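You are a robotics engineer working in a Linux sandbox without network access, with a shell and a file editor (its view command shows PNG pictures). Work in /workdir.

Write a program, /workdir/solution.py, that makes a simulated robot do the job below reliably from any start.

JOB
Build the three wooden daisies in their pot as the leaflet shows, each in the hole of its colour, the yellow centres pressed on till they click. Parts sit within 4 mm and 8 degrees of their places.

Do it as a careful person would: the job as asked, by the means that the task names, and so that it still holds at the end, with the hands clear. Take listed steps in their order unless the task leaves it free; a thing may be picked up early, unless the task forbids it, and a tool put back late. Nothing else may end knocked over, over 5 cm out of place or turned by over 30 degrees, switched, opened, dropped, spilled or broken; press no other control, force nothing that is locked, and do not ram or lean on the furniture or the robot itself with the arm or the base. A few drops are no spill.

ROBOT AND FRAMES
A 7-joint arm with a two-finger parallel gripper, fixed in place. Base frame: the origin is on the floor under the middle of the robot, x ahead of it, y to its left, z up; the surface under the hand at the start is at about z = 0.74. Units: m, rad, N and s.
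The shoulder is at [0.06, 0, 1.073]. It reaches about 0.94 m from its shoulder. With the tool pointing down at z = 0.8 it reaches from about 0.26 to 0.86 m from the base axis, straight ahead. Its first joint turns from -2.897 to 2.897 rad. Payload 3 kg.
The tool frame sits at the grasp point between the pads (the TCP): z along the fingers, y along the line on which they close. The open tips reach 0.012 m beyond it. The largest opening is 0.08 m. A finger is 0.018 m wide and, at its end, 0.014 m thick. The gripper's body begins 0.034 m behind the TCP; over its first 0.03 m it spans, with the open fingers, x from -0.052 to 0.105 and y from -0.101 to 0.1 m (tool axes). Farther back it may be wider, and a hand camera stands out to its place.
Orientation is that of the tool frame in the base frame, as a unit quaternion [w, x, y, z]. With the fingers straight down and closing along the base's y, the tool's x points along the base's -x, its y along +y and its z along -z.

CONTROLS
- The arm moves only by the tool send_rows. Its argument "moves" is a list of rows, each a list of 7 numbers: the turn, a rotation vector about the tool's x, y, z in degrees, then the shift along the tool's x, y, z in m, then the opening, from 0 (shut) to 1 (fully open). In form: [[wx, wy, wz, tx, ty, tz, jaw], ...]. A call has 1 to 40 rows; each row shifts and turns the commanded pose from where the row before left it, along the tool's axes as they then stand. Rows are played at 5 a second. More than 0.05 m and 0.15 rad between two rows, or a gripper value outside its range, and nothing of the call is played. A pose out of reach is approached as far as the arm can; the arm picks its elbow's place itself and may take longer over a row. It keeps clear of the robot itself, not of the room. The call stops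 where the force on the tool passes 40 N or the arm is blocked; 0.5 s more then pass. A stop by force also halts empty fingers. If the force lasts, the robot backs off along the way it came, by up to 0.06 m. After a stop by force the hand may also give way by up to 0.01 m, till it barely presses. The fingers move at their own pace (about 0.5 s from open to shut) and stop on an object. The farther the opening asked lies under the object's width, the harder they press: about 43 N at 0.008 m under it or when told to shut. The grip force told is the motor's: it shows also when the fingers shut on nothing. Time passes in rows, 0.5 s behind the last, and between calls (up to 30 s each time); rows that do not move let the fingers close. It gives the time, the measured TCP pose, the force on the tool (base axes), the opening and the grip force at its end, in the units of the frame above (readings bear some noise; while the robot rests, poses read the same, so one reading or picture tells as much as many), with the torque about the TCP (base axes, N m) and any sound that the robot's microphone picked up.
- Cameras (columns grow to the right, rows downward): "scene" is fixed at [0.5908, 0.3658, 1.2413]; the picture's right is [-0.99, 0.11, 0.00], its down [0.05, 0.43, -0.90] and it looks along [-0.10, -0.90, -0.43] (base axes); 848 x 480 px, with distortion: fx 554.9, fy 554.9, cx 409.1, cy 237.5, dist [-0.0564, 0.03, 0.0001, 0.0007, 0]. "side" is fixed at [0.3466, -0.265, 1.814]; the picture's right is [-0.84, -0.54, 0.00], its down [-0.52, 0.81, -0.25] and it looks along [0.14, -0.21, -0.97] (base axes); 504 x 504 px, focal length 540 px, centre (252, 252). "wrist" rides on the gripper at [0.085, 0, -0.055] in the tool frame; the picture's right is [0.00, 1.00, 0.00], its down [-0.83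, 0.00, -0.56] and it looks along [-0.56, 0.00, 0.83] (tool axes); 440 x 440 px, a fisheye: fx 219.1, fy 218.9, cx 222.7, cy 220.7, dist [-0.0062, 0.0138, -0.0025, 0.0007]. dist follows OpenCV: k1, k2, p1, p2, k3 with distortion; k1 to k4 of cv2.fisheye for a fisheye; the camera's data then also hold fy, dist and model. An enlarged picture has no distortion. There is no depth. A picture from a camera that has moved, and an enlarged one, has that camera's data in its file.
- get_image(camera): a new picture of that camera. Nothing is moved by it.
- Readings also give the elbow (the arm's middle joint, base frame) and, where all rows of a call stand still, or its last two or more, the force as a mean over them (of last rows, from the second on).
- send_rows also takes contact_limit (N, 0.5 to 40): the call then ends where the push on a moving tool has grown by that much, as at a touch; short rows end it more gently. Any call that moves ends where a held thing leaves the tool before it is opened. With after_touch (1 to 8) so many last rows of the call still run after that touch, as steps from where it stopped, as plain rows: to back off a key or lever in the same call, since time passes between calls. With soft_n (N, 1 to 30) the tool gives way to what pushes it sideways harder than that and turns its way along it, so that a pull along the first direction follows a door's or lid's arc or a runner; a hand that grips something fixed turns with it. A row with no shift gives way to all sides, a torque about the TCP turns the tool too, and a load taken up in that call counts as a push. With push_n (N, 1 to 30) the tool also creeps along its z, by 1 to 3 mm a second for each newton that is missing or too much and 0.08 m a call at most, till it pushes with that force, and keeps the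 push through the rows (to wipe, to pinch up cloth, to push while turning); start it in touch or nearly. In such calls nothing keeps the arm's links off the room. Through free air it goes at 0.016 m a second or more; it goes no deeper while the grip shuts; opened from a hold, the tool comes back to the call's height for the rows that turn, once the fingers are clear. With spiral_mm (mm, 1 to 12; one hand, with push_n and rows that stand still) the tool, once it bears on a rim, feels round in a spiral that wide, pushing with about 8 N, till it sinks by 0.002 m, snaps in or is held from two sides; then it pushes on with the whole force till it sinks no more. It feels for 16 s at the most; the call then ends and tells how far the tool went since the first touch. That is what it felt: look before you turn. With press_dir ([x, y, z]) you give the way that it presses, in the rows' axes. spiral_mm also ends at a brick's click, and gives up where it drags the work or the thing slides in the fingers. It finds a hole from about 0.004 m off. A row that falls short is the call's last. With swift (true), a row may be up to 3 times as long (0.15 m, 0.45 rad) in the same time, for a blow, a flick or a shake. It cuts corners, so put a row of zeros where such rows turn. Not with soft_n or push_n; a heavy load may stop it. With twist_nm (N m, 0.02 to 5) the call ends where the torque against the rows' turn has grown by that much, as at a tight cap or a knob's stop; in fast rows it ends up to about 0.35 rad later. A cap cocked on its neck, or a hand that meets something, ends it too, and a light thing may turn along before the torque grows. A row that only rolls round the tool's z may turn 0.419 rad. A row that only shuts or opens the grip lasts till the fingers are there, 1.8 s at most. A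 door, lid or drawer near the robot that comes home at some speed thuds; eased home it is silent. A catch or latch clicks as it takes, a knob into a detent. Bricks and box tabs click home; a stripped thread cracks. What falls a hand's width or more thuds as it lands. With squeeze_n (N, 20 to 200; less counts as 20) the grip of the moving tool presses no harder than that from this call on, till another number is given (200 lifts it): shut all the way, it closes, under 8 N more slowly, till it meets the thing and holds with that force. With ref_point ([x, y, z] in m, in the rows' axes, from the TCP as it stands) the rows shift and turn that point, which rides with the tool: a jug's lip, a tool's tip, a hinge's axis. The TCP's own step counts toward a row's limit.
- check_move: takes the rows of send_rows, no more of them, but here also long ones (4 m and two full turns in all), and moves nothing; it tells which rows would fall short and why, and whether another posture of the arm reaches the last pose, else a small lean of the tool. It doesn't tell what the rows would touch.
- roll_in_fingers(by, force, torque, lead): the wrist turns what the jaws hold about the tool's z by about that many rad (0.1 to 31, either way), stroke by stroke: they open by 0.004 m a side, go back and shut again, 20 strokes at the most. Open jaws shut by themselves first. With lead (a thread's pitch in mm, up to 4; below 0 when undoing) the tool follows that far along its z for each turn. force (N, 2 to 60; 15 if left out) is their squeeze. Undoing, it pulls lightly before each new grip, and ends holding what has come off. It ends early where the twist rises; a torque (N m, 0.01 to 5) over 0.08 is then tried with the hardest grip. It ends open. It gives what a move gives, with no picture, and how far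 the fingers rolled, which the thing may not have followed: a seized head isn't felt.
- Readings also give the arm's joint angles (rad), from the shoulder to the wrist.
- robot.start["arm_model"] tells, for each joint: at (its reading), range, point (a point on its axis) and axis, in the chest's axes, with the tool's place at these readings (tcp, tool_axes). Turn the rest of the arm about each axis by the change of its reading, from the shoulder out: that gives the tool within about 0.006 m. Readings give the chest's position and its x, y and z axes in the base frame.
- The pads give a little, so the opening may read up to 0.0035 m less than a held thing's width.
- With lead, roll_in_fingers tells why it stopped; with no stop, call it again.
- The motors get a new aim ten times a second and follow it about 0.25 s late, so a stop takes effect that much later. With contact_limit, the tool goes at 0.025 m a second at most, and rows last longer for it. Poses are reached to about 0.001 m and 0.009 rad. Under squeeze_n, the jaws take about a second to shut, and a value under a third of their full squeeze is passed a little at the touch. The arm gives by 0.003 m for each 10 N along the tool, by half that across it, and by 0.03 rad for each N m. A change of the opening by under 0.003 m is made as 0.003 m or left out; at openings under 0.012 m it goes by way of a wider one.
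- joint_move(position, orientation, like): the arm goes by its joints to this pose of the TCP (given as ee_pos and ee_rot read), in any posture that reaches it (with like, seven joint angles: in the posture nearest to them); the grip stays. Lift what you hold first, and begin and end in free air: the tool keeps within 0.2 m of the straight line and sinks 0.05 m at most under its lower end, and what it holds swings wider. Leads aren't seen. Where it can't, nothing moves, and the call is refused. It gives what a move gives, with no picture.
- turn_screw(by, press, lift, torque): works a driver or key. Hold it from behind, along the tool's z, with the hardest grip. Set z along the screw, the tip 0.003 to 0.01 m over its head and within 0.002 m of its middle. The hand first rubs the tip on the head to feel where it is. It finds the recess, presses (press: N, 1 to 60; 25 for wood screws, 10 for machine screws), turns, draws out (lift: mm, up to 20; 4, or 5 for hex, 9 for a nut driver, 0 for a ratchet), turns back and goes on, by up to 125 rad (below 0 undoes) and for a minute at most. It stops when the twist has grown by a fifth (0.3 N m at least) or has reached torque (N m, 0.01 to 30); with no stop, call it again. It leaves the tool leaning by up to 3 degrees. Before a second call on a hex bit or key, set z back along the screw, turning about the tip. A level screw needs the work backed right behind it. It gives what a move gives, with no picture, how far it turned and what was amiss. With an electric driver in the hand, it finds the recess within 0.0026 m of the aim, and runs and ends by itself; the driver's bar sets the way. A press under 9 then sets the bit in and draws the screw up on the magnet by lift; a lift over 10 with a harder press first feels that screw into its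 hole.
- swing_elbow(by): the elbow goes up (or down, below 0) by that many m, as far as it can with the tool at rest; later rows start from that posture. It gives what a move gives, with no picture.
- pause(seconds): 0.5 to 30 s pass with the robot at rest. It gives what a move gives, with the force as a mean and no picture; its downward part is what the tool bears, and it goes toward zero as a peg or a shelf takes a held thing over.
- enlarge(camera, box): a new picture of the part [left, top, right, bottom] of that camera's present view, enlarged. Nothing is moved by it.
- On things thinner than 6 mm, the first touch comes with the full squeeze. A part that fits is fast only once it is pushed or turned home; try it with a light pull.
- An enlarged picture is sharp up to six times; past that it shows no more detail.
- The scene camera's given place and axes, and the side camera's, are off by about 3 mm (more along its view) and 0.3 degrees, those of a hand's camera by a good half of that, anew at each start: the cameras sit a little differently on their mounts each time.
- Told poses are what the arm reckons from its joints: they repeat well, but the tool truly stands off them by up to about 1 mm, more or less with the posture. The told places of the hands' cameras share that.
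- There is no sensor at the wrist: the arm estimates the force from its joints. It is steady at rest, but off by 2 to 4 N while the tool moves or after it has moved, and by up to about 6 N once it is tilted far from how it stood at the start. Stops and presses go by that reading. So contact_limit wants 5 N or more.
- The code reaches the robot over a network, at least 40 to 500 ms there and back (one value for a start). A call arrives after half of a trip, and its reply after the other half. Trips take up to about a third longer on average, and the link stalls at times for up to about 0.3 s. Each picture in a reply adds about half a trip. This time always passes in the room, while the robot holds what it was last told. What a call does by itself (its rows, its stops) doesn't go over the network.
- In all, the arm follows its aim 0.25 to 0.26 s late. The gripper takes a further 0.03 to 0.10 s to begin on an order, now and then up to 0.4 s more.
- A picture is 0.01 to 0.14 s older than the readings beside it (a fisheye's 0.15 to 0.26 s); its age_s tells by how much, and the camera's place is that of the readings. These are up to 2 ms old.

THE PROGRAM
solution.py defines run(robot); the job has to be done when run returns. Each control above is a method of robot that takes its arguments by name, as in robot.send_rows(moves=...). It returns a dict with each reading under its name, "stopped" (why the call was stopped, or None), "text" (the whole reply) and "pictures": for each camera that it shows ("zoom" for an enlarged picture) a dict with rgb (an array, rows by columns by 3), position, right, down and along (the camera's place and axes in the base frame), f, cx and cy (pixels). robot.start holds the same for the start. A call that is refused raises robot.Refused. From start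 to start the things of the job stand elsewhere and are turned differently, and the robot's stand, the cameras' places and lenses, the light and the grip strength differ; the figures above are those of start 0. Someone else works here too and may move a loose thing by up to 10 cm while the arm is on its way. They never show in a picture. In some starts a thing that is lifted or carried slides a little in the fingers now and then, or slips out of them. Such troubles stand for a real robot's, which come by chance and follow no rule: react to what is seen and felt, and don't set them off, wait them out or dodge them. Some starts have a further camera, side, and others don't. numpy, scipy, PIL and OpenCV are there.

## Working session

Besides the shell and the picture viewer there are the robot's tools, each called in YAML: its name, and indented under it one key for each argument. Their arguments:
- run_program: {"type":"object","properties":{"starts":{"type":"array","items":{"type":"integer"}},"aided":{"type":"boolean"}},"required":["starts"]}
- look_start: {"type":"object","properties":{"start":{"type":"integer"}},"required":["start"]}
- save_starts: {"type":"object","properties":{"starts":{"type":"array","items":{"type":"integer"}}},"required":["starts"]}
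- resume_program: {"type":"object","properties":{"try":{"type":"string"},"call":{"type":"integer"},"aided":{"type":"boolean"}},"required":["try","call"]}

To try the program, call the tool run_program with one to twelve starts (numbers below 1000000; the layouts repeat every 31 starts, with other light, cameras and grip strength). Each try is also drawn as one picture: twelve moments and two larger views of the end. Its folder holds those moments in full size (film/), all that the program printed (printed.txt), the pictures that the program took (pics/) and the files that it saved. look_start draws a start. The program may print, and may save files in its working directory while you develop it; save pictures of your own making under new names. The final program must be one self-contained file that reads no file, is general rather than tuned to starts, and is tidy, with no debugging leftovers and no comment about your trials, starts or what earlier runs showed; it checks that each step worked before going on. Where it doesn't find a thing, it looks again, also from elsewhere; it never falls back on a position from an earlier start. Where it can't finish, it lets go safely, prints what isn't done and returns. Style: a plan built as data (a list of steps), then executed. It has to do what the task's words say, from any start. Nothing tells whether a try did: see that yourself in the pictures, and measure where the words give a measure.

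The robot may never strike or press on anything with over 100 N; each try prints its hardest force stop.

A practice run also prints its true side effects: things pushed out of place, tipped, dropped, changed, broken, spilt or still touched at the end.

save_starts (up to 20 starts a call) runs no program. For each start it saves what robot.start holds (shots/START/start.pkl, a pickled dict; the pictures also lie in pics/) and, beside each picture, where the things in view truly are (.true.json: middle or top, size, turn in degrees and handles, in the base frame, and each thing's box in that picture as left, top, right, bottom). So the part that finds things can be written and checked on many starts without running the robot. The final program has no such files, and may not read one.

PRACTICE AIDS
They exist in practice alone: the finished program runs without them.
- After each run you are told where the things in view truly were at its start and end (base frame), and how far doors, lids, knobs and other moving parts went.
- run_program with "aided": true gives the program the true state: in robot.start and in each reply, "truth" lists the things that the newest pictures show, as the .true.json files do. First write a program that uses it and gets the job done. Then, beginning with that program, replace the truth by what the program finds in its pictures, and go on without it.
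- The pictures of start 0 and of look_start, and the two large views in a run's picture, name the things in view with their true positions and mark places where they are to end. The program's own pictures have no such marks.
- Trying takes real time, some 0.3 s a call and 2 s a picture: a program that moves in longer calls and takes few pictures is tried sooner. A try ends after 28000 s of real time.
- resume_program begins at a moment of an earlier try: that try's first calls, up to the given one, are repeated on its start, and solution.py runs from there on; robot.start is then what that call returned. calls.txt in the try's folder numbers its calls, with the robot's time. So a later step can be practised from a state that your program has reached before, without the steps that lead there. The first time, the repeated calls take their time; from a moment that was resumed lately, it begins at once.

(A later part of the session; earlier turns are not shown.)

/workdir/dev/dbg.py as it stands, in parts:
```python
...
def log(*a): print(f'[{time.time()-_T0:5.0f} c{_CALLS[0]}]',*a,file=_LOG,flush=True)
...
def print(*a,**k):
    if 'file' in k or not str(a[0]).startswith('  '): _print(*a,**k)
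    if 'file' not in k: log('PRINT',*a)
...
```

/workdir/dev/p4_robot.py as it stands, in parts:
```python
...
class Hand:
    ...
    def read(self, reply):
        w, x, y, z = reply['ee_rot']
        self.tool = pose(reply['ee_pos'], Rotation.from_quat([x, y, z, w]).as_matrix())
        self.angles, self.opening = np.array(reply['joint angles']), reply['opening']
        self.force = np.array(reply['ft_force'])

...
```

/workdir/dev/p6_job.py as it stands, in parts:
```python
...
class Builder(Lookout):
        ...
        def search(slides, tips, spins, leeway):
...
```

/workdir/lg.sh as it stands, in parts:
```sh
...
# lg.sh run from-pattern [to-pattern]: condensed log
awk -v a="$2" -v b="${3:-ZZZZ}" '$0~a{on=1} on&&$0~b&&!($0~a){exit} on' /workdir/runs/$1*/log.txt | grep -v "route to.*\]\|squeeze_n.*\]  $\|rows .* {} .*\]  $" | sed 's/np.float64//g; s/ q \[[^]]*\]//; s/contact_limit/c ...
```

run_program:
  starts: [70,71,72,73,74,75]
  aided: true

```text
start 70: the program ran to its end; ended at 2089 s after 1234 calls; force stops 0; side effects: none; picture: runs/025_start70/film.png
truly, at the start (base frame, m): short stem middle [0.75, 0.07, 0.804], turned -90.0 degrees; leaf sleeve middle [0.766, -0.007, 0.762], turned -60.0 degrees; large blue bloom middle [0.73, -0.225, 0.756], turned -90.0 degrees; medium stem middle [0.75, 0.14, 0.818], turned -90.0 degrees; leaf sleeve middle [0.649, 0.039, 0.762], turned 55.0 degrees; large pink bloom middle [0.715, -0.436, 0.756], turned 138.0 degrees; small white bloom middle [0.635, -0.24, 0.759], turned -90.0 degrees; long stem middle [0.75, 0.21, 0.833], turned -90.0 degrees; leaf sleeve middle [0.694, 0.22, 0.762], turned 80.0 degrees; large white bloom middle [0.826, -0.362, 0.754], turned 117.0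 degrees; small pink bloom middle [0.635, -0.325, 0.759], turned -90.0 degrees; daisy centre middle [0.54, 0.07, 0.756], turned -90.0 degrees; daisy centre middle [0.388, 0.154, 0.747], turned 136.0 degrees; daisy centre middle [0.562, 0.202, 0.756], turned -88.0 degrees; daisy pot middle [0.63, -0.08, 0.777], turned -90.0 degrees; daisy work board middle [0.65, -0.08, 0.756], turned -90.0 degrees
truly, at the end (base frame, m): short stem middle [0.61, -0.115, 0.832], turned 165.0 degrees; leaf sleeve middle [0.61, -0.046, 0.818], turned -29.0 degrees; large blue bloom middle [0.73, -0.225, 0.756], turned -90.0 degrees; medium stem middle [0.61, -0.045, 0.846], turned -104.0 degrees; leaf sleeve middle [0.61, -0.115, 0.818], turned -90.0 degrees; large pink bloom middle [0.715, -0.436, 0.756], turned 138.0 degrees; small white bloom middle [0.635, -0.24, 0.759], turned -90.0 degrees; long stem middle [0.67, -0.08, 0.861], turned -60.0 degrees; leaf sleeve middle [0.809, -0.133, 0.757], turned -29.0 degrees; large white bloom middle [0.826, -0.362, 0.753], turned 117.0 degrees; small pink bloom middle [0.635, -0.325, 0.759], turned -90.0 degrees; daisy centre middle [0.54, 0.07, 0.756], turned -90.0 degrees; daisy centre middle [0.388, 0.154, 0.747], turned 136.0 degrees; daisy centre middle [0.562, 0.202, 0.756], turned -88.0 degrees; daisy pot middle [0.63, -0.08, 0.777], turned -90.0 degrees; daisy work board middle [0.65, -0.08, 0.756], turned -90.0 degrees
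truly, parts that move: light switch rocker turns from -7 (shut) to 7 (open) degrees: 7 at the start, 7 to 7 on the way, 7 at the end
SABOTAGE drop leaf sleeve [ 0.66 -0.12  0.98]
mount the leaf sleeve of the blue daisy: the arm stopped on its way: the held thing left the tool
SABOTAGE drop leaf sleeve [ 0.69 -0.11  0.97]
mount the leaf sleeve of the white daisy: the arm stopped on its way: the held thing left the tool
shove leaf sleeve 13
shove leaf sleeve 7
shove leaf sleeve 8
shove leaf sleeve 6
mount the leaf sleeve of the white daisy: no grasp of the leaf sleeve will do
shove leaf sleeve 5
shove leaf sleeve 1
shove leaf sleeve 0
mount the leaf sleeve of the white daisy: no leaf sleeve can be reached
shove leaf sleeve 0
mount the leaf sleeve of the white daisy: no leaf sleeve can be reached
shove leaf sleeve 0
mount the leaf sleeve of the white daisy: no leaf sleeve can be reached
shove leaf sleeve 0
mount the leaf sleeve of the white daisy: no leaf sleeve can be reached
shove leaf sleeve 0
mount the leaf sleeve of the white daisy: no leaf sleeve can be reached
shove leaf sleeve 0
mount the leaf sleeve of the white daisy: no leaf sleeve can be reached
Not done: mount the leaf sleeve of the white daisy; align the leaf sleeve of the white daisy; mount the large blue bloom of the blue daisy; mount the large pink bloom of the pink daisy; mount the large white bloom of the white daisy; mount the small white bloom of the pink daisy; mount the small pink bloom of the white daisy; mount the yellow centre of the blue daisy; press the yellow centre of the blue daisy; mount the yellow centre of the pink daisy; press the yellow centre of the pink daisy; mount the yellow centre of the white daisy; press the yellow centre of the white daisy; align the leaf sleeve of the blue daisy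; align the leaf sleeve of the pink daisy; align the leaf sleeve of the white daisy; inspect; withdraw

start 71: the program ran to its end; ended at 926 s after 697 calls; force stops 1, the hardest at 40 N; side effects: none; picture: runs/025_start71/film.png
truly, at the start (base frame, m): short stem middle [0.75, 0.07, 0.804], turned -90.0 degrees; leaf sleeve middle [0.784, 0.032, 0.762], turned -91.0 degrees; large blue bloom middle [0.779, -0.139, 0.756], turned -154.0 degrees; medium stem middle [0.75, 0.14, 0.818], turned -90.0 degrees; leaf sleeve middle [0.666, -0.201, 0.762], turned 2.0 degrees; large pink bloom middle [0.742, -0.481, 0.756], turned 23.0 degrees; small white bloom middle [0.635, -0.24, 0.759], turned -90.0 degrees; long stem middle [0.75, 0.21, 0.833], turned -90.0 degrees; leaf sleeve middle [0.661, 0.187, 0.762], turned 167.0 degrees; large white bloom middle [0.749, -0.347, 0.756], turned 26.0 degrees; small pink bloom middle [0.635, -0.325, 0.759], turned -90.0 degrees; daisy centre middle [0.54, 0.07, 0.756], turned -90.0 degrees; daisy centre middle [0.471, 0.158, 0.747], turned -59.0 degrees; daisy centre middle [0.556, 0.307, 0.756], turned 69.0 degrees; daisy pot middle [0.63, -0.08, 0.777], turned -90.0 degrees; daisy work board middle [0.65, -0.08, 0.756], turned -90.0 degrees
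truly, at the end (base frame, m): short stem middle [0.61, -0.115, 0.832], turned -148.0 degrees; leaf sleeve middle [0.61, -0.045, 0.818], turned 151.0 degrees; large blue bloom middle [0.609, -0.115, 0.867], turned -126.0 degrees; medium stem middle [0.61, -0.045, 0.846], turned -180.0 degrees; leaf sleeve middle [0.67, -0.08, 0.818], turned 160.0 degrees; large pink bloom middle [0.609, -0.045, 0.887], turned 90.0 degrees; small white bloom middle [0.609, -0.045, 0.898], turned -179.0 degrees; long stem middle [0.67, -0.08, 0.861], turned -122.0 degrees; leaf sleeve middle [0.61, -0.115, 0.818], turned 90.0 degrees; large white bloom middle [0.669, -0.08, 0.917], turned 126.0 degrees; small pink bloom middle [0.669, -0.08, 0.928], turned 0.0 degrees; daisy centre middle [0.61, -0.045, 0.91], turned -117.0 degrees; daisy centre middle [0.669, -0.08, 0.94], turned 22.0 degrees; daisy centre middle [0.609, -0.115, 0.882], turned 176.0 degrees; daisy pot middle [0.63, -0.08, 0.777], turned -90.0 degrees; daisy work board middle [0.65, -0.08, 0.756], turned -90.0 degrees
SABOTAGE spin 23
SABOTAGE drop large pink bloom [ 0.7  -0.26  0.84]
mount the large pink bloom of the pink daisy: the arm stopped on its way: the held thing left the tool
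SABOTAGE drop large white bloom [ 0.66 -0.11  0.96]
mount the large white bloom of the white daisy: the arm stopped on its way: the held thing left the tool
mount the large white bloom of the white daisy: the arm stopped on its way: stopped in row 16: the force on the tool passed its limit at 40 N (the readings are from after the stop); the commanded pose is now the measured one
SABOTAGE drop small white bloom [ 0.62 -0.18  0.9 ]
mount the small white bloom of the pink daisy: the arm stopped on its way: the held thing left the tool
shove small white bloom 18
SABOTAGE drop small pink bloom [ 0.65 -0.26  0.88]
mount the small pink bloom of the white daisy: the arm stopped on its way: the held thing left the tool
mount the yellow centre of the white daisy: the yellow centre lies otherwise than it seemed
The leaf sleeve of the white daisy may not point as the leaflet shows.
The three daisies are built.

start 72: the program ran to its end; ended at 1513 s after 836 calls; force stops 1, the hardest at 45 N; side effects: none; picture: runs/025_start72/film.png
truly, at the start (base frame, m): short stem middle [0.8, 0.12, 0.804], turned -90.0 degrees; leaf sleeve middle [0.759, 0.101, 0.762], turned -118.0 degrees; large blue bloom middle [0.839, -0.103, 0.756], turned 89.0 degrees; medium stem middle [0.8, 0.19, 0.818], turned -90.0 degrees; leaf sleeve middle [0.817, 0.074, 0.762], turned -137.0 degrees; large pink bloom middle [0.832, -0.298, 0.756], turned -2.0 degrees; small white bloom middle [0.685, -0.19, 0.759], turned -90.0 degrees; long stem middle [0.8, 0.26, 0.833], turned -90.0 degrees; leaf sleeve middle [0.756, 0.245, 0.762], turned -117.0 degrees; large white bloom middle [0.751, -0.378, 0.756], turned -123.0 degrees; small pink bloom middle [0.685, -0.275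, 0.759], turned -90.0 degrees; daisy centre middle [0.576, -0.052, 0.756], turned 174.0 degrees; daisy centre middle [0.548, 0.225, 0.756], turned 173.0 degrees; daisy centre middle [0.61, 0.236, 0.756], turned -49.0 degrees; daisy pot middle [0.68, -0.03, 0.777], turned -90.0 degrees; daisy work board middle [0.7, -0.03, 0.756], turned -90.0 degrees
truly, at the end (base frame, m): short stem middle [0.66, -0.065, 0.832], turned -120.0 degrees; leaf sleeve middle [0.719, -0.029, 0.818], turned -150.0 degrees; large blue bloom middle [0.659, -0.065, 0.867], turned -90.0 degrees; medium stem middle [0.66, 0.005, 0.846], turned -149.0 degrees; leaf sleeve middle [0.659, 0.005, 0.818], turned -30.0 degrees; large pink bloom middle [0.66, 0.005, 0.887], turned -19.0 degrees; small white bloom middle [0.66, 0.005, 0.898], turned -135.0 degrees; long stem middle [0.72, -0.03, 0.861], turned -60.0 degrees; leaf sleeve middle [0.66, -0.064, 0.818], turned -90.0 degrees; large white bloom middle [0.72, -0.029, 0.917], turned -126.0 degrees; small pink bloom middle [0.72, -0.029, 0.928], turned -91.0 degrees; daisy centre middle [0.72, -0.029, 0.94], turned 154.0 degrees; daisy centre middle [0.66, -0.065, 0.882], turned -84.0 degrees; daisy centre middle [0.66, 0.005, 0.91], turned -105.0 degrees; daisy pot middle [0.68, -0.03, 0.777], turned -90.0 degrees; daisy work board middle [0.7, -0.03, 0.756], turned -90.0 degrees
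SABOTAGE drop pink stem [ 0.7  -0.02  0.93]
mount the pink stem of the pink daisy: the arm stopped on its way: the held thing left the tool
mount the pink stem of the pink daisy: the arm stopped on its way: stopped in row 4: the force on the tool passed its limit at 45 N (the readings are from after the stop); the commanded pose is now the measured one
mount the pink stem of the pink daisy: the pink stem is not where it was
SABOTAGE drop leaf sleeve [0.72 0.03 0.9 ]
mount the leaf sleeve of the pink daisy: the arm stopped on its way: the held thing left the tool
shove leaf sleeve 63
mount the leaf sleeve of the pink daisy: the leaf sleeve does not show on its seat
shove leaf sleeve 361
SABOTAGE drop leaf sleeve [0.76 0.1  0.88]
mount the leaf sleeve of the white daisy: the arm stopped on its way: the held thing left the tool
SABOTAGE drop large blue bloom [0.6  0.02 0.93]
mount the large blue bloom of the blue daisy: the arm stopped on its way: the held thing left the tool
SABOTAGE drop large pink bloom [ 0.71 -0.1   0.92]
mount the large pink bloom of the pink daisy: the arm stopped on its way: the held thing left the tool
mount the large pink bloom of the pink daisy: the large pink bloom is not where it was
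SABOTAGE drop large white bloom [ 0.71 -0.18  0.87]
mount the large white bloom of the white daisy: the arm stopped on its way: the held thing left the tool
SABOTAGE drop small white bloom [ 0.68 -0.14  0.9 ]
mount the small white bloom of the pink daisy: the arm stopped on its way: the held thing left the tool
mount the small white bloom of the pink daisy: the small white bloom is not where it was
SABOTAGE drop yellow centre [ 0.68 -0.01  0.96]
mount the yellow centre of the pink daisy: the arm stopped on its way: the held thing left the tool
The three daisies are built.

start 73: the program ran to its end; ended at 1575 s after 891 calls; force stops 0; side effects: none; picture: runs/025_start73/film.png
truly, at the start (base frame, m): short stem middle [0.75, 0.12, 0.804], turned -90.0 degrees; leaf sleeve middle [0.723, 0.038, 0.762], turned -86.0 degrees; large blue bloom middle [0.759, -0.123, 0.756], turned -167.0 degrees; medium stem middle [0.75, 0.19, 0.818], turned -90.0 degrees; leaf sleeve middle [0.721, -0.048, 0.762], turned -80.0 degrees; large pink bloom middle [0.688, -0.426, 0.756], turned -98.0 degrees; small white bloom middle [0.635, -0.19, 0.759], turned -90.0 degrees; long stem middle [0.75, 0.26, 0.833], turned -90.0 degrees; leaf sleeve middle [0.706, 0.259, 0.762], turned -69.0 degrees; large white bloom middle [0.787, -0.291, 0.756], turned -165.0 degrees; small pink bloom middle [0.635, -0.275, 0.759], turned -90.0 degrees; daisy centre middle [0.598, -0.128, 0.756], turned -38.0 degrees; daisy centre middle [0.534, 0.266, 0.756], turned -33.0 degrees; daisy centre middle [0.504, 0.212, 0.756], turned 176.0 degrees; daisy pot middle [0.63, -0.03, 0.777], turned -90.0 degrees
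truly, at the end (base frame, m): short stem middle [0.61, -0.065, 0.832], turned -179.0 degrees; leaf sleeve middle [0.61, -0.065, 0.818], turned 90.0 degrees; large blue bloom middle [0.61, -0.064, 0.867], turned 127.0 degrees; medium stem middle [0.61, 0.006, 0.846], turned -164.0 degrees; leaf sleeve middle [0.61, 0.005, 0.818], turned 148.0 degrees; large pink bloom middle [0.61, 0.006, 0.887], turned -89.0 degrees; small white bloom middle [0.61, 0.005, 0.898], turned -44.0 degrees; long stem middle [0.67, -0.03, 0.861], turned -45.0 degrees; leaf sleeve middle [0.67, -0.03, 0.818], turned -150.0 degrees; large white bloom middle [0.67, -0.03, 0.917], turned -162.0 degrees; small pink bloom middle [0.67, -0.03, 0.928], turned -90.0 degrees; daisy centre middle [0.61, 0.006, 0.91], turned -132.0 degrees; daisy centre middle [0.67, -0.03, 0.94], turned -1.0 degrees; daisy centre middle [0.61, -0.065, 0.882], turned -76.0 degrees; daisy pot middle [0.63, -0.03, 0.777], turned -90.0 degrees; daisy work board middle [0.65, -0.03, 0.756], turned -90.0 degrees
SABOTAGE drop leaf sleeve [0.71 0.02 0.87]
mount the leaf sleeve of the blue daisy: the arm stopped on its way: the held thing left the tool
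SABOTAGE drop leaf sleeve [0.7  0.25 0.81]
mount the leaf sleeve of the pink daisy: the arm stopped on its way: the held thing left the tool
mount the leaf sleeve of the pink daisy: the arm stopped on its way: stopped in row 5: the held thing left the tool; the commanded pose is now the measured one
shove leaf sleeve 712
SABOTAGE drop leaf sleeve [ 0.66 -0.08  0.99]
mount the leaf sleeve of the white daisy: the arm stopped on its way: the held thing left the tool
mount the leaf sleeve of the white daisy: the leaf sleeve does not show on its seat
SABOTAGE drop large blue bloom [ 0.75 -0.12  0.8 ]
mount the large blue bloom of the blue daisy: the arm stopped on its way: the held thing left the tool
SABOTAGE drop small white bloom [ 0.64 -0.09  0.96]
mount the small white bloom of the pink daisy: the arm stopped on its way: the held thing left the tool
SABOTAGE drop yellow centre [0.58 0.04 0.93]
mount the yellow centre of the blue daisy: the arm stopped on its way: the held thing left the tool
SABOTAGE drop yellow centre [ 0.58 -0.04  0.93]
mount the yellow centre of the pink daisy: the arm stopped on its way: the held thing left the tool
shove yellow centre 4
mount the yellow centre of the pink daisy: the yellow centre has slid in the fingers
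shove yellow centre 7
The three daisies are built.

start 74: the program ran to its end; ended at 566 s after 333 calls; force stops 0; side effects: none; picture: runs/025_start74/film.png
truly, at the start (base frame, m): short stem middle [0.8, 0.17, 0.804], turned -90.0 degrees; leaf sleeve middle [0.726, 0.194, 0.762], turned -2.0 degrees; large blue bloom middle [0.821, -0.095, 0.756], turned 81.0 degrees; medium stem middle [0.8, 0.24, 0.818], turned -90.0 degrees; leaf sleeve middle [0.78, 0.117, 0.762], turned -69.0 degrees; large pink bloom middle [0.794, -0.379, 0.756], turned 156.0 degrees; small white bloom middle [0.685, -0.14, 0.759], turned -90.0 degrees; long stem middle [0.8, 0.31, 0.833], turned -90.0 degrees; leaf sleeve middle [0.674, 0.374, 0.762], turned -155.0 degrees; large white bloom middle [0.776, -0.259, 0.756], turned -27.0 degrees; small pink bloom middle [0.685, -0.225, 0.759], turned -90.0 degrees; daisy centre middle [0.59, 0.17, 0.756], turned -90.0 degrees; daisy centre middle [0.428, 0.295, 0.747], turned -20.0 degrees; daisy centre middle [0.615, 0.387, 0.756], turned 79.0 degrees; daisy pot middle [0.68, 0.02, 0.777], turned -90.0 degrees; daisy work board middle [0.7, 0.02, 0.756], turned -90.0 degrees
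truly, at the end (base frame, m): short stem middle [0.66, -0.015, 0.832], turned -150.0 degrees; leaf sleeve middle [0.66, -0.015, 0.818], turned 90.0 degrees; large blue bloom middle [0.821, -0.095, 0.756], turned 81.0 degrees; medium stem middle [0.66, 0.056, 0.846], turned -180.0 degrees; leaf sleeve middle [0.66, 0.055, 0.818], turned -30.0 degrees; large pink bloom middle [0.794, -0.379, 0.756], turned 156.0 degrees; small white bloom middle [0.685, -0.14, 0.759], turned -90.0 degrees; long stem middle [0.721, 0.02, 0.861], turned 165.0 degrees; leaf sleeve middle [0.806, 0.022, 0.762], turned -47.0 degrees; large white bloom middle [0.776, -0.259, 0.756], turned -27.0 degrees; small pink bloom middle [0.685, -0.225, 0.759], turned -90.0 degrees; daisy centre middle [0.59, 0.17, 0.756], turned -90.0 degrees; daisy centre middle [0.428, 0.295, 0.747], turned -20.0 degrees; daisy centre middle [0.615, 0.387, 0.756], turned 79.0 degrees; daisy pot middle [0.68, 0.02, 0.777], turned -90.0 degrees; daisy work board middle [0.7, 0.02, 0.756], turned -90.0 degrees
mount the leaf sleeve of the blue daisy: the leaf sleeve is not where it was
SABOTAGE drop leaf sleeve [0.7  0.29 0.81]
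mount the leaf sleeve of the blue daisy: the arm stopped on its way: the held thing left the tool
SABOTAGE drop leaf sleeve [0.76 0.05 0.94]
mount the leaf sleeve of the white daisy: the arm stopped on its way: the held thing left the tool
shove leaf sleeve 0
mount the leaf sleeve of the white daisy: no leaf sleeve can be reached
shove leaf sleeve 0
mount the leaf sleeve of the white daisy: no leaf sleeve can be reached
shove leaf sleeve 0
mount the leaf sleeve of the white daisy: no leaf sleeve can be reached
shove leaf sleeve 0
mount the leaf sleeve of the white daisy: no leaf sleeve can be reached
shove leaf sleeve 0
mount the leaf sleeve of the white daisy: no leaf sleeve can be reached
shove leaf sleeve 0
mount the leaf sleeve of the white daisy: no leaf sleeve can be reached
shove leaf sleeve 0
mount the leaf sleeve of the white daisy: no leaf sleeve can be reached
Not done: mount the leaf sleeve of the white daisy; align the leaf sleeve of the white daisy; mount the large blue bloom of the blue daisy; mount the large pink bloom of the pink daisy; mount the large white bloom of the white daisy; mount the small white bloom of the pink daisy; mount the small pink bloom of the white daisy; mount the yellow centre of the blue daisy; press the yellow centre of the blue daisy; mount the yellow centre of the pink daisy; press the yellow centre of the pink daisy; mount the yellow centre of the white daisy; press the yellow centre of the white daisy; align the leaf sleeve of the blue daisy; align the leaf sleeve of the pink daisy; align the leaf sleeve of the white daisy; inspect; withdraw

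start 75: the program ran to its end; ended at 597 s after 399 calls; force stops 0; side effects: none; picture: runs/025_start75/film.png
truly, at the start (base frame, m): short stem middle [0.75, 0.22, 0.804], turned -90.0 degrees; leaf sleeve middle [0.786, -0.056, 0.762], turned 91.0 degrees; large blue bloom middle [0.711, -0.052, 0.756], turned 29.0 degrees; medium stem middle [0.75, 0.29, 0.818], turned -90.0 degrees; leaf sleeve middle [0.761, 0.174, 0.762], turned 25.0 degrees; large pink bloom middle [0.612, -0.252, 0.756], turned 94.0 degrees; small white bloom middle [0.635, -0.09, 0.759], turned -90.0 degrees; long stem middle [0.75, 0.36, 0.833], turned -90.0 degrees; leaf sleeve middle [0.655, 0.304, 0.762], turned -19.0 degrees; large white bloom middle [0.709, -0.312, 0.756], turned 78.0 degrees; small pink bloom middle [0.635, -0.175, 0.759], turned -90.0 degrees; daisy centre middle [0.54, 0.22, 0.756], turned -90.0 degrees; daisy centre middle [0.503, 0.305, 0.756], turned 50.0 degrees; daisy centre middle [0.347, 0.309, 0.747], turned -46.0 degrees
truly, at the end (base frame, m): short stem middle [0.61, 0.035, 0.832], turned -75.0 degrees; leaf sleeve middle [0.706, 0.022, 0.757], turned 136.0 degrees; large blue bloom middle [0.711, -0.052, 0.756], turned 29.0 degrees; medium stem middle [0.611, 0.103, 0.846], turned -98.0 degrees; leaf sleeve middle [0.611, 0.104, 0.818], turned -34.0 degrees; large pink bloom middle [0.612, -0.252, 0.756], turned 94.0 degrees; small white bloom middle [0.635, -0.09, 0.759], turned -90.0 degrees; long stem middle [0.67, 0.07, 0.861], turned -75.0 degrees; leaf sleeve middle [0.609, 0.035, 0.818], turned -90.0 degrees; large white bloom middle [0.709, -0.312, 0.756], turned 78.0 degrees; small pink bloom middle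 [0.635, -0.175, 0.759], turned -90.0 degrees; daisy centre middle [0.54, 0.22, 0.756], turned -90.0 degrees; daisy centre middle [0.503, 0.305, 0.756], turned 50.0 degrees; daisy centre middle [0.347, 0.309, 0.747], turned -46.0 degrees; daisy pot middle [0.63, 0.07, 0.777], turned -90.0 degrees; daisy work board middle [0.65, 0.07, 0.756], turned -90.0 degrees
SABOTAGE drop leaf sleeve [0.63 0.24 0.88]
mount the leaf sleeve of the blue daisy: the arm stopped on its way: the held thing left the tool
SABOTAGE spin -20
SABOTAGE drop leaf sleeve [0.7  0.   0.87]
mount the leaf sleeve of the white daisy: the arm stopped on its way: the held thing left the tool
shove leaf sleeve 0
mount the leaf sleeve of the white daisy: no leaf sleeve can be reached
shove leaf sleeve 0
mount the leaf sleeve of the white daisy: no leaf sleeve can be reached
shove leaf sleeve 0
mount the leaf sleeve of the white daisy: no leaf sleeve can be reached
shove leaf sleeve 0
mount the leaf sleeve of the white daisy: no leaf sleeve can be reached
shove leaf sleeve 0
mount the leaf sleeve of the white daisy: no leaf sleeve can be reached
shove leaf sleeve 0
mount the leaf sleeve of the white daisy: no leaf sleeve can be reached
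shove leaf sleeve 0
mount the leaf sleeve of the white daisy: no leaf sleeve can be reached
Not done: mount the leaf sleeve of the white daisy; align the leaf sleeve of the white daisy; mount the large blue bloom of the blue daisy; mount the large pink bloom of the pink daisy; mount the large white bloom of the white daisy; mount the small white bloom of the pink daisy; mount the small pink bloom of the white daisy; mount the yellow centre of the blue daisy; press the yellow centre of the blue daisy; mount the yellow centre of the pink daisy; press the yellow centre of the pink daisy; mount the yellow centre of the white daisy; press the yellow centre of the white daisy; align the leaf sleeve of the blue daisy; align the leaf sleeve of the pink daisy; align the leaf sleeve of the white daisy; inspect; withdraw
```

```bash
cd /workdir && for s in 71 72; do echo == $s; grep -n -B9 -A5 "rows.*passed its limit" runs/025_start$s/log.txt | sed 's/  */ /g; s/(the readings.*//; s/np.float64//g' | cut -c1-210; done
```

```text
== 71
392-[ 536 c370] fit#101 measure_leaves leaf sleeve n=2 score 0.69 [ 609.1 -114.8 805.4] lean 0.5 spin 90.1 moved [-1. 0.39 0.62] [ 0.49 -0.14 0.27] err [-0.8 0.18 0.37] (true yaw 90.0 tilt 0)
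393-[ 536 c370] route to [611.8 -46.3 931. ] head -33 tilt -15 roll 0 [0, 19, 2] [930, 942, 942, 942] 0.1s
394-[ 538 c371] rows 11 {} -> [611.7 -46.3 931.1] F [0.9, 2.1, 0.4] open 0.0119 0.0 q [-0.06 0.32 -0.06 1.98 0.15 1.09 0.38] 
395-[ 539 c372] route to [611.7 -44.4 931. ] head 24 tilt -15 roll -0 [2, 22, 2] [942, 942, 942, 942] 0.1s
396-[ 541 c373] rows 14 {} -> [610.7 -44.1 931.2] F [0.2, -1.2, 0.6] open 0.0119 0.0 q [-0.07 0.31 0.02 2. -0.14 1.08 -0.38] 
397-[ 543 c374] fit#102 measure_leaves leaf sleeve n=2 score 0.60 [610.1 -45.2 804.9] lean 0.2 spin -29.3 moved [ 0.2 0.26 -0.06] [-0.15 0.16 0.06] err [ 0.19 -0.23 -0.09] (true yaw 151.0 tilt 0)
398-[ 543 c374] route to [671.8 -81.2 931.1] head -36 tilt -15 roll -0 [2, 23, 5] [942, 942, 957, 967] 0.2s
399-[ 545 c375] rows 15 {} -> [671.2 -81.2 931.4] F [1.1, -0.7, 1.0] open 0.0119 0.1 q [-0.09 0.49 -0.09 1.71 0.17 1.19 0.38] 
400-[ 546 c376] route to [671.7 -79.2 931.1] head 21 tilt -15 roll -0 [5, 22, 5] [967, 967, 967, 967] 0.2s
401:[ 550 c377] rows 16 {} -> [677. -80.3 949.1] F [-0.1, 1.1, 1.4] open 0.0119 0.1 q [-0.1 0.47 0. 1.7 -0.13 1.19 -0.4 ] stopped in row 16: the force on the tool passed its limit at 40 N 
402-[ 550 c377] PRINT mount the large white bloom of the white daisy: the arm stopped on its way: stopped in row 16: the force on the tool passed its limit at 40 N 
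403-[ 551 c378] rows 4 {} -> [677.6 -80. 981.8] F [2.3, -1.3, 1.5] open 0.0119 0.0 q [-0.1 0.43 0. 1.67 -0.13 1.26 -0.41] 
404-[ 551 c378] route to [ 611.9 -116.2 930.7] head -40 tilt -15 roll -0 [0, 23, 0] [976, 974, 954, 939] 0.1s
405-[ 553 c379] rows 10 {} -> [ 612.6 -116. 933.9] F [0.6, 0.0, 1.6] open 0.0119 0.1 q [-0.13 0.34 -0.12 1.94 0.17 1.1 0.36] 
406-[ 554 c382] route to [ 611.9 -114.3 930.7] head 17 tilt -15 roll 0 [0, 22, 0] [930, 930, 930, 930] 0.1s
== 72
135-[ 178 c116] route to [677.9 -40. 928.1] head 32 tilt -15 roll 0 [0, 26, 0] [928, 928, 928, 928, 928] 0.0s
136-[ 180 c117] rows 11 {} -> [678.8 -37.9 928.2] F [-1.3, -0.9, 1.4] open 0.012 0.1 q [-0.17 0.5 0.17 1.72 -0.24 1.16 -0.44] 
137-[ 187 c119] fit#52 refit pink stem n=1 score 0.38 [824.5 63.4 746.5] lean 71.5 spin -146.6 moved [ 0.05 0.04 -0.08] [ 0. -0.04 -0.05] err [ 71.2 47.15 -102.86] (true yaw -105.0 tilt 2)
138-[ 187 c119] fit#53 refit pink stem n=1 score 0.38 [819.9 60.4 752. ] lean 71.4 spin -146.6 moved [-0.14 0.02 -0.13] [ 0. -0.12 -0.01] err [ 66.67 44.21 -97.26] (true yaw -105.0 tilt 2)
139-[ 187 c119] identify green 1 at [-67.53 96.73 8. ] area 279 len 64 -> pink stem 5.2s
140-[ 187 c119] ident#54
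141-[ 187 c119] choices pink stem [-55.64 71.15 24.15] 5 [(4.3, -75, 0), (4.9, -75, 0), (5.1, -68, 0), (5.4, -82, 0)] 0.6s
142-[ 190 c120] rows 1 {'squeeze_n': 36} -> [678.8 -37.9 928.2] F [-1.4, -0.9, 1.3] open 0.0179 0.1 q [-0.17 0.5 0.17 1.72 -0.24 1.16 -0.44] 
143-[ 190 c120] route to [749.1 13.2 821.6] head 34 tilt -4 roll -0 [0, 14, 0] [920, 874, 829] 0.0s
144:[ 192 c121] rows 7 {} -> [727.5 -2.3 891.5] F [-2.7, -0.6, 1.6] open 0.0179 0.1 q [-0.14 0.63 0.19 1.62 -0.23 1.03 -0.43] stopped in row 4: the force on the tool passed its limit at 45 N 
145-[ 192 c121] PRINT mount the pink stem of the pink daisy: the arm stopped on its way: stopped in row 4: the force on the tool passed its limit at 45 N 
146-[ 195 c122] rows 4 {} -> [727.9 -3.3 924. ] F [-1.6, 0.3, -0.1] open 0.0179 0.2 q [-0.15 0.59 0.2 1.61 -0.21 1.08 -0.44] 
147-[ 195 c122] choices pink stem [-55.64 71.15 24.15] 5 [(4.3, -75, 0), (4.9, -75, 0), (5.1, -68, 0), (5.4, -82, 0)] 0.6s
148-[ 196 c123] rows 1 {'squeeze_n': 36} -> [728. -3.3 923.8] F [-1.6, 0.2, 0.2] open 0.0179 0.0 q [-0.15 0.59 0.2 1.6 -0.22 1.08 -0.44] 
149-[ 196 c123] route to [749.1 13.2 821.6] head 34 tilt -4 roll -0 [0, 11, 0] [912, 857] 0.0s
```

```bash
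cd /workdir && grep " shoves\|choices leaf" runs/025_start70/log.txt | tail -24 | head -15 | sed 's/  */ /g; s/np.float64//g; s/array//' | cut -c1-190; cat > t_sc.py <<'E'
import re,glob,numpy as np
rows=[]
for f in sorted(glob.glob('runs/02*/log.txt')+glob.glob('runs/019*/log.txt')):
    L=open(f).read().split('\n')
    for a,b in zip(L,L[1:]):
        if 'identify' in b and '-> None' not in b and 'refit' in a:
            m=re.search(r'refit (.*) n=(\d) score ([\d.]+).*lean ([\d.]+).*err \[([^\]]*)\]',a)
            if m: rows.append((float(m[3]),int(m[2]),np.linalg.norm(np.array(m[5].split(),float)),m[1],float(m[4]),f[5:-8]))
print(len(rows))
for r in sorted(rows):
    if r[0]<0.5 or r[2]>6: print(f'{r[0]} n={r[1]} err {r[2]:.0f} {r[3]} lean {r[4]:.0f} {r[5]}',end=' | ')
E
python3 t_sc.py
```

```text
[ 869 c656] choices leaf sleeve [33.33 99.65 7.68] 0 [] 0.2s
[ 877 c658] shoves leaf sleeve [ 753.6 -101.9 757. ] lean 90.4 spin -26.9 13 ('[733.6 -76.9 766.2] head 30 tilt -30 roll -0', ([ 18. , -31.18, 0. ])) 5.4s
[ 955 c716] choices leaf sleeve [ 53.69 112.69 8.07] 0 [] 0.2s
[ 967 c718] shoves leaf sleeve [ 765.2 -121.8 757.3] lean 90.4 spin -20.0 7 ('[ 770.6 -174. 771.3] head -20 tilt -15 roll -0', ([-6.25, 35.45, 0. ])) 7.5s
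[ 1041 c769] choices leaf sleeve [ 47.17 111.9 8.29] 0 [] 0.4s
[ 1051 c771] shoves leaf sleeve [ 765. -115.2 757. ] lean 90.5 spin -22.7 8 ('[758.4 -87.5 766.2] head 40 tilt -30 roll 0', ([ 6.25, -35.45, 0. ])) 6.9s
[ 1120 c823] choices leaf sleeve [ 69.19 128.29 8.05] 0 [] 0.2s
[ 1130 c825] shoves leaf sleeve [ 777.3 -136.1 757. ] lean 90.3 spin -5.0 6 ('[ 760.8 -182. 771.3] head -30 tilt -15 roll 0', ([18. , 31.18, 0. ])) 6.3s
[ 1196 c876] choices leaf sleeve [ 44.55 144.36 8.19] 0 [] 0.2s
[ 1205 c878] shoves leaf sleeve [ 793.4 -111.8 757. ] lean 90.3 spin -4.3 5 ('[789.4 -89.2 771.3] head 10 tilt -15 roll 0', ([ 6.25, -35.45, 0. ])) 5.8s
[ 1278 c929] choices leaf sleeve [ 52.87 146.71 8.28] 0 [] 0.2s
[ 1287 c931] shoves leaf sleeve [ 795.7 -120.4 756.4] lean 90.3 spin -0.1 1 ('[ 762.5 -164.6 771.3] head -20 tilt -15 roll 0', ([27.58, 23.14, 0. ])) 5.9s
[ 1363 c984] choices leaf sleeve [ 52.47 160.15 8.03] 0 [] 0.2s
[ 1372 c986] shoves leaf sleeve [ 815.1 -121.6 756.6] lean 91.0 spin -29.0 0 [] 5.3s
[ 1434 c1032] choices leaf sleeve [ 52.51 159.98 8.13] 0 [] 0.2s
499
0.37 n=1 err 2 yellow centre lean 0 024_start64 | 0.37 n=1 err 36 pink stem lean 50 019_start3 | 0.37 n=1 err 47 pink stem lean 116 019_start3 | 0.37 n=2 err 2 yellow centre lean 89 025_start73 | 0.38 n=1 err 126 pink stem lean 71 025_start72 | 0.39 n=1 err 3 white stem lean 90 020_start8 | 0.39 n=1 err 49 pink stem lean 112 019_start3 | 0.39 n=1 err 49 pink stem lean 112 019_start3 | 0.41 n=2 err 2 yellow centre lean 11 025_start71 | 0.43 n=1 err 2 large white bloom lean 0 025_start73 | 0.44 n=2 err 1 yellow centre lean 0 024_start68 | 0.44 n=2 err 1 yellow centre lean 0 025_start73 | 0.44 n=2 err 1 large pink bloom lean 0 024_start64 | 0.45 n=1 err 3 yellow centre lean 0 021_start31 | 0.48 n=1 err 2 yellow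 centre lean 13 025_start75 | 0.48 n=2 err 1 yellow centre lean 0 025_start73 | 0.48 n=2 err 2 yellow centre lean 0 024_start66 | 0.49 n=2 err 2 yellow centre lean 0 024_start66 | 0.64 n=2 err 7 large white bloom lean 180 021_start31 | 0.66 n=1 err 73 large white bloom lean 180 024_start65 | 
```

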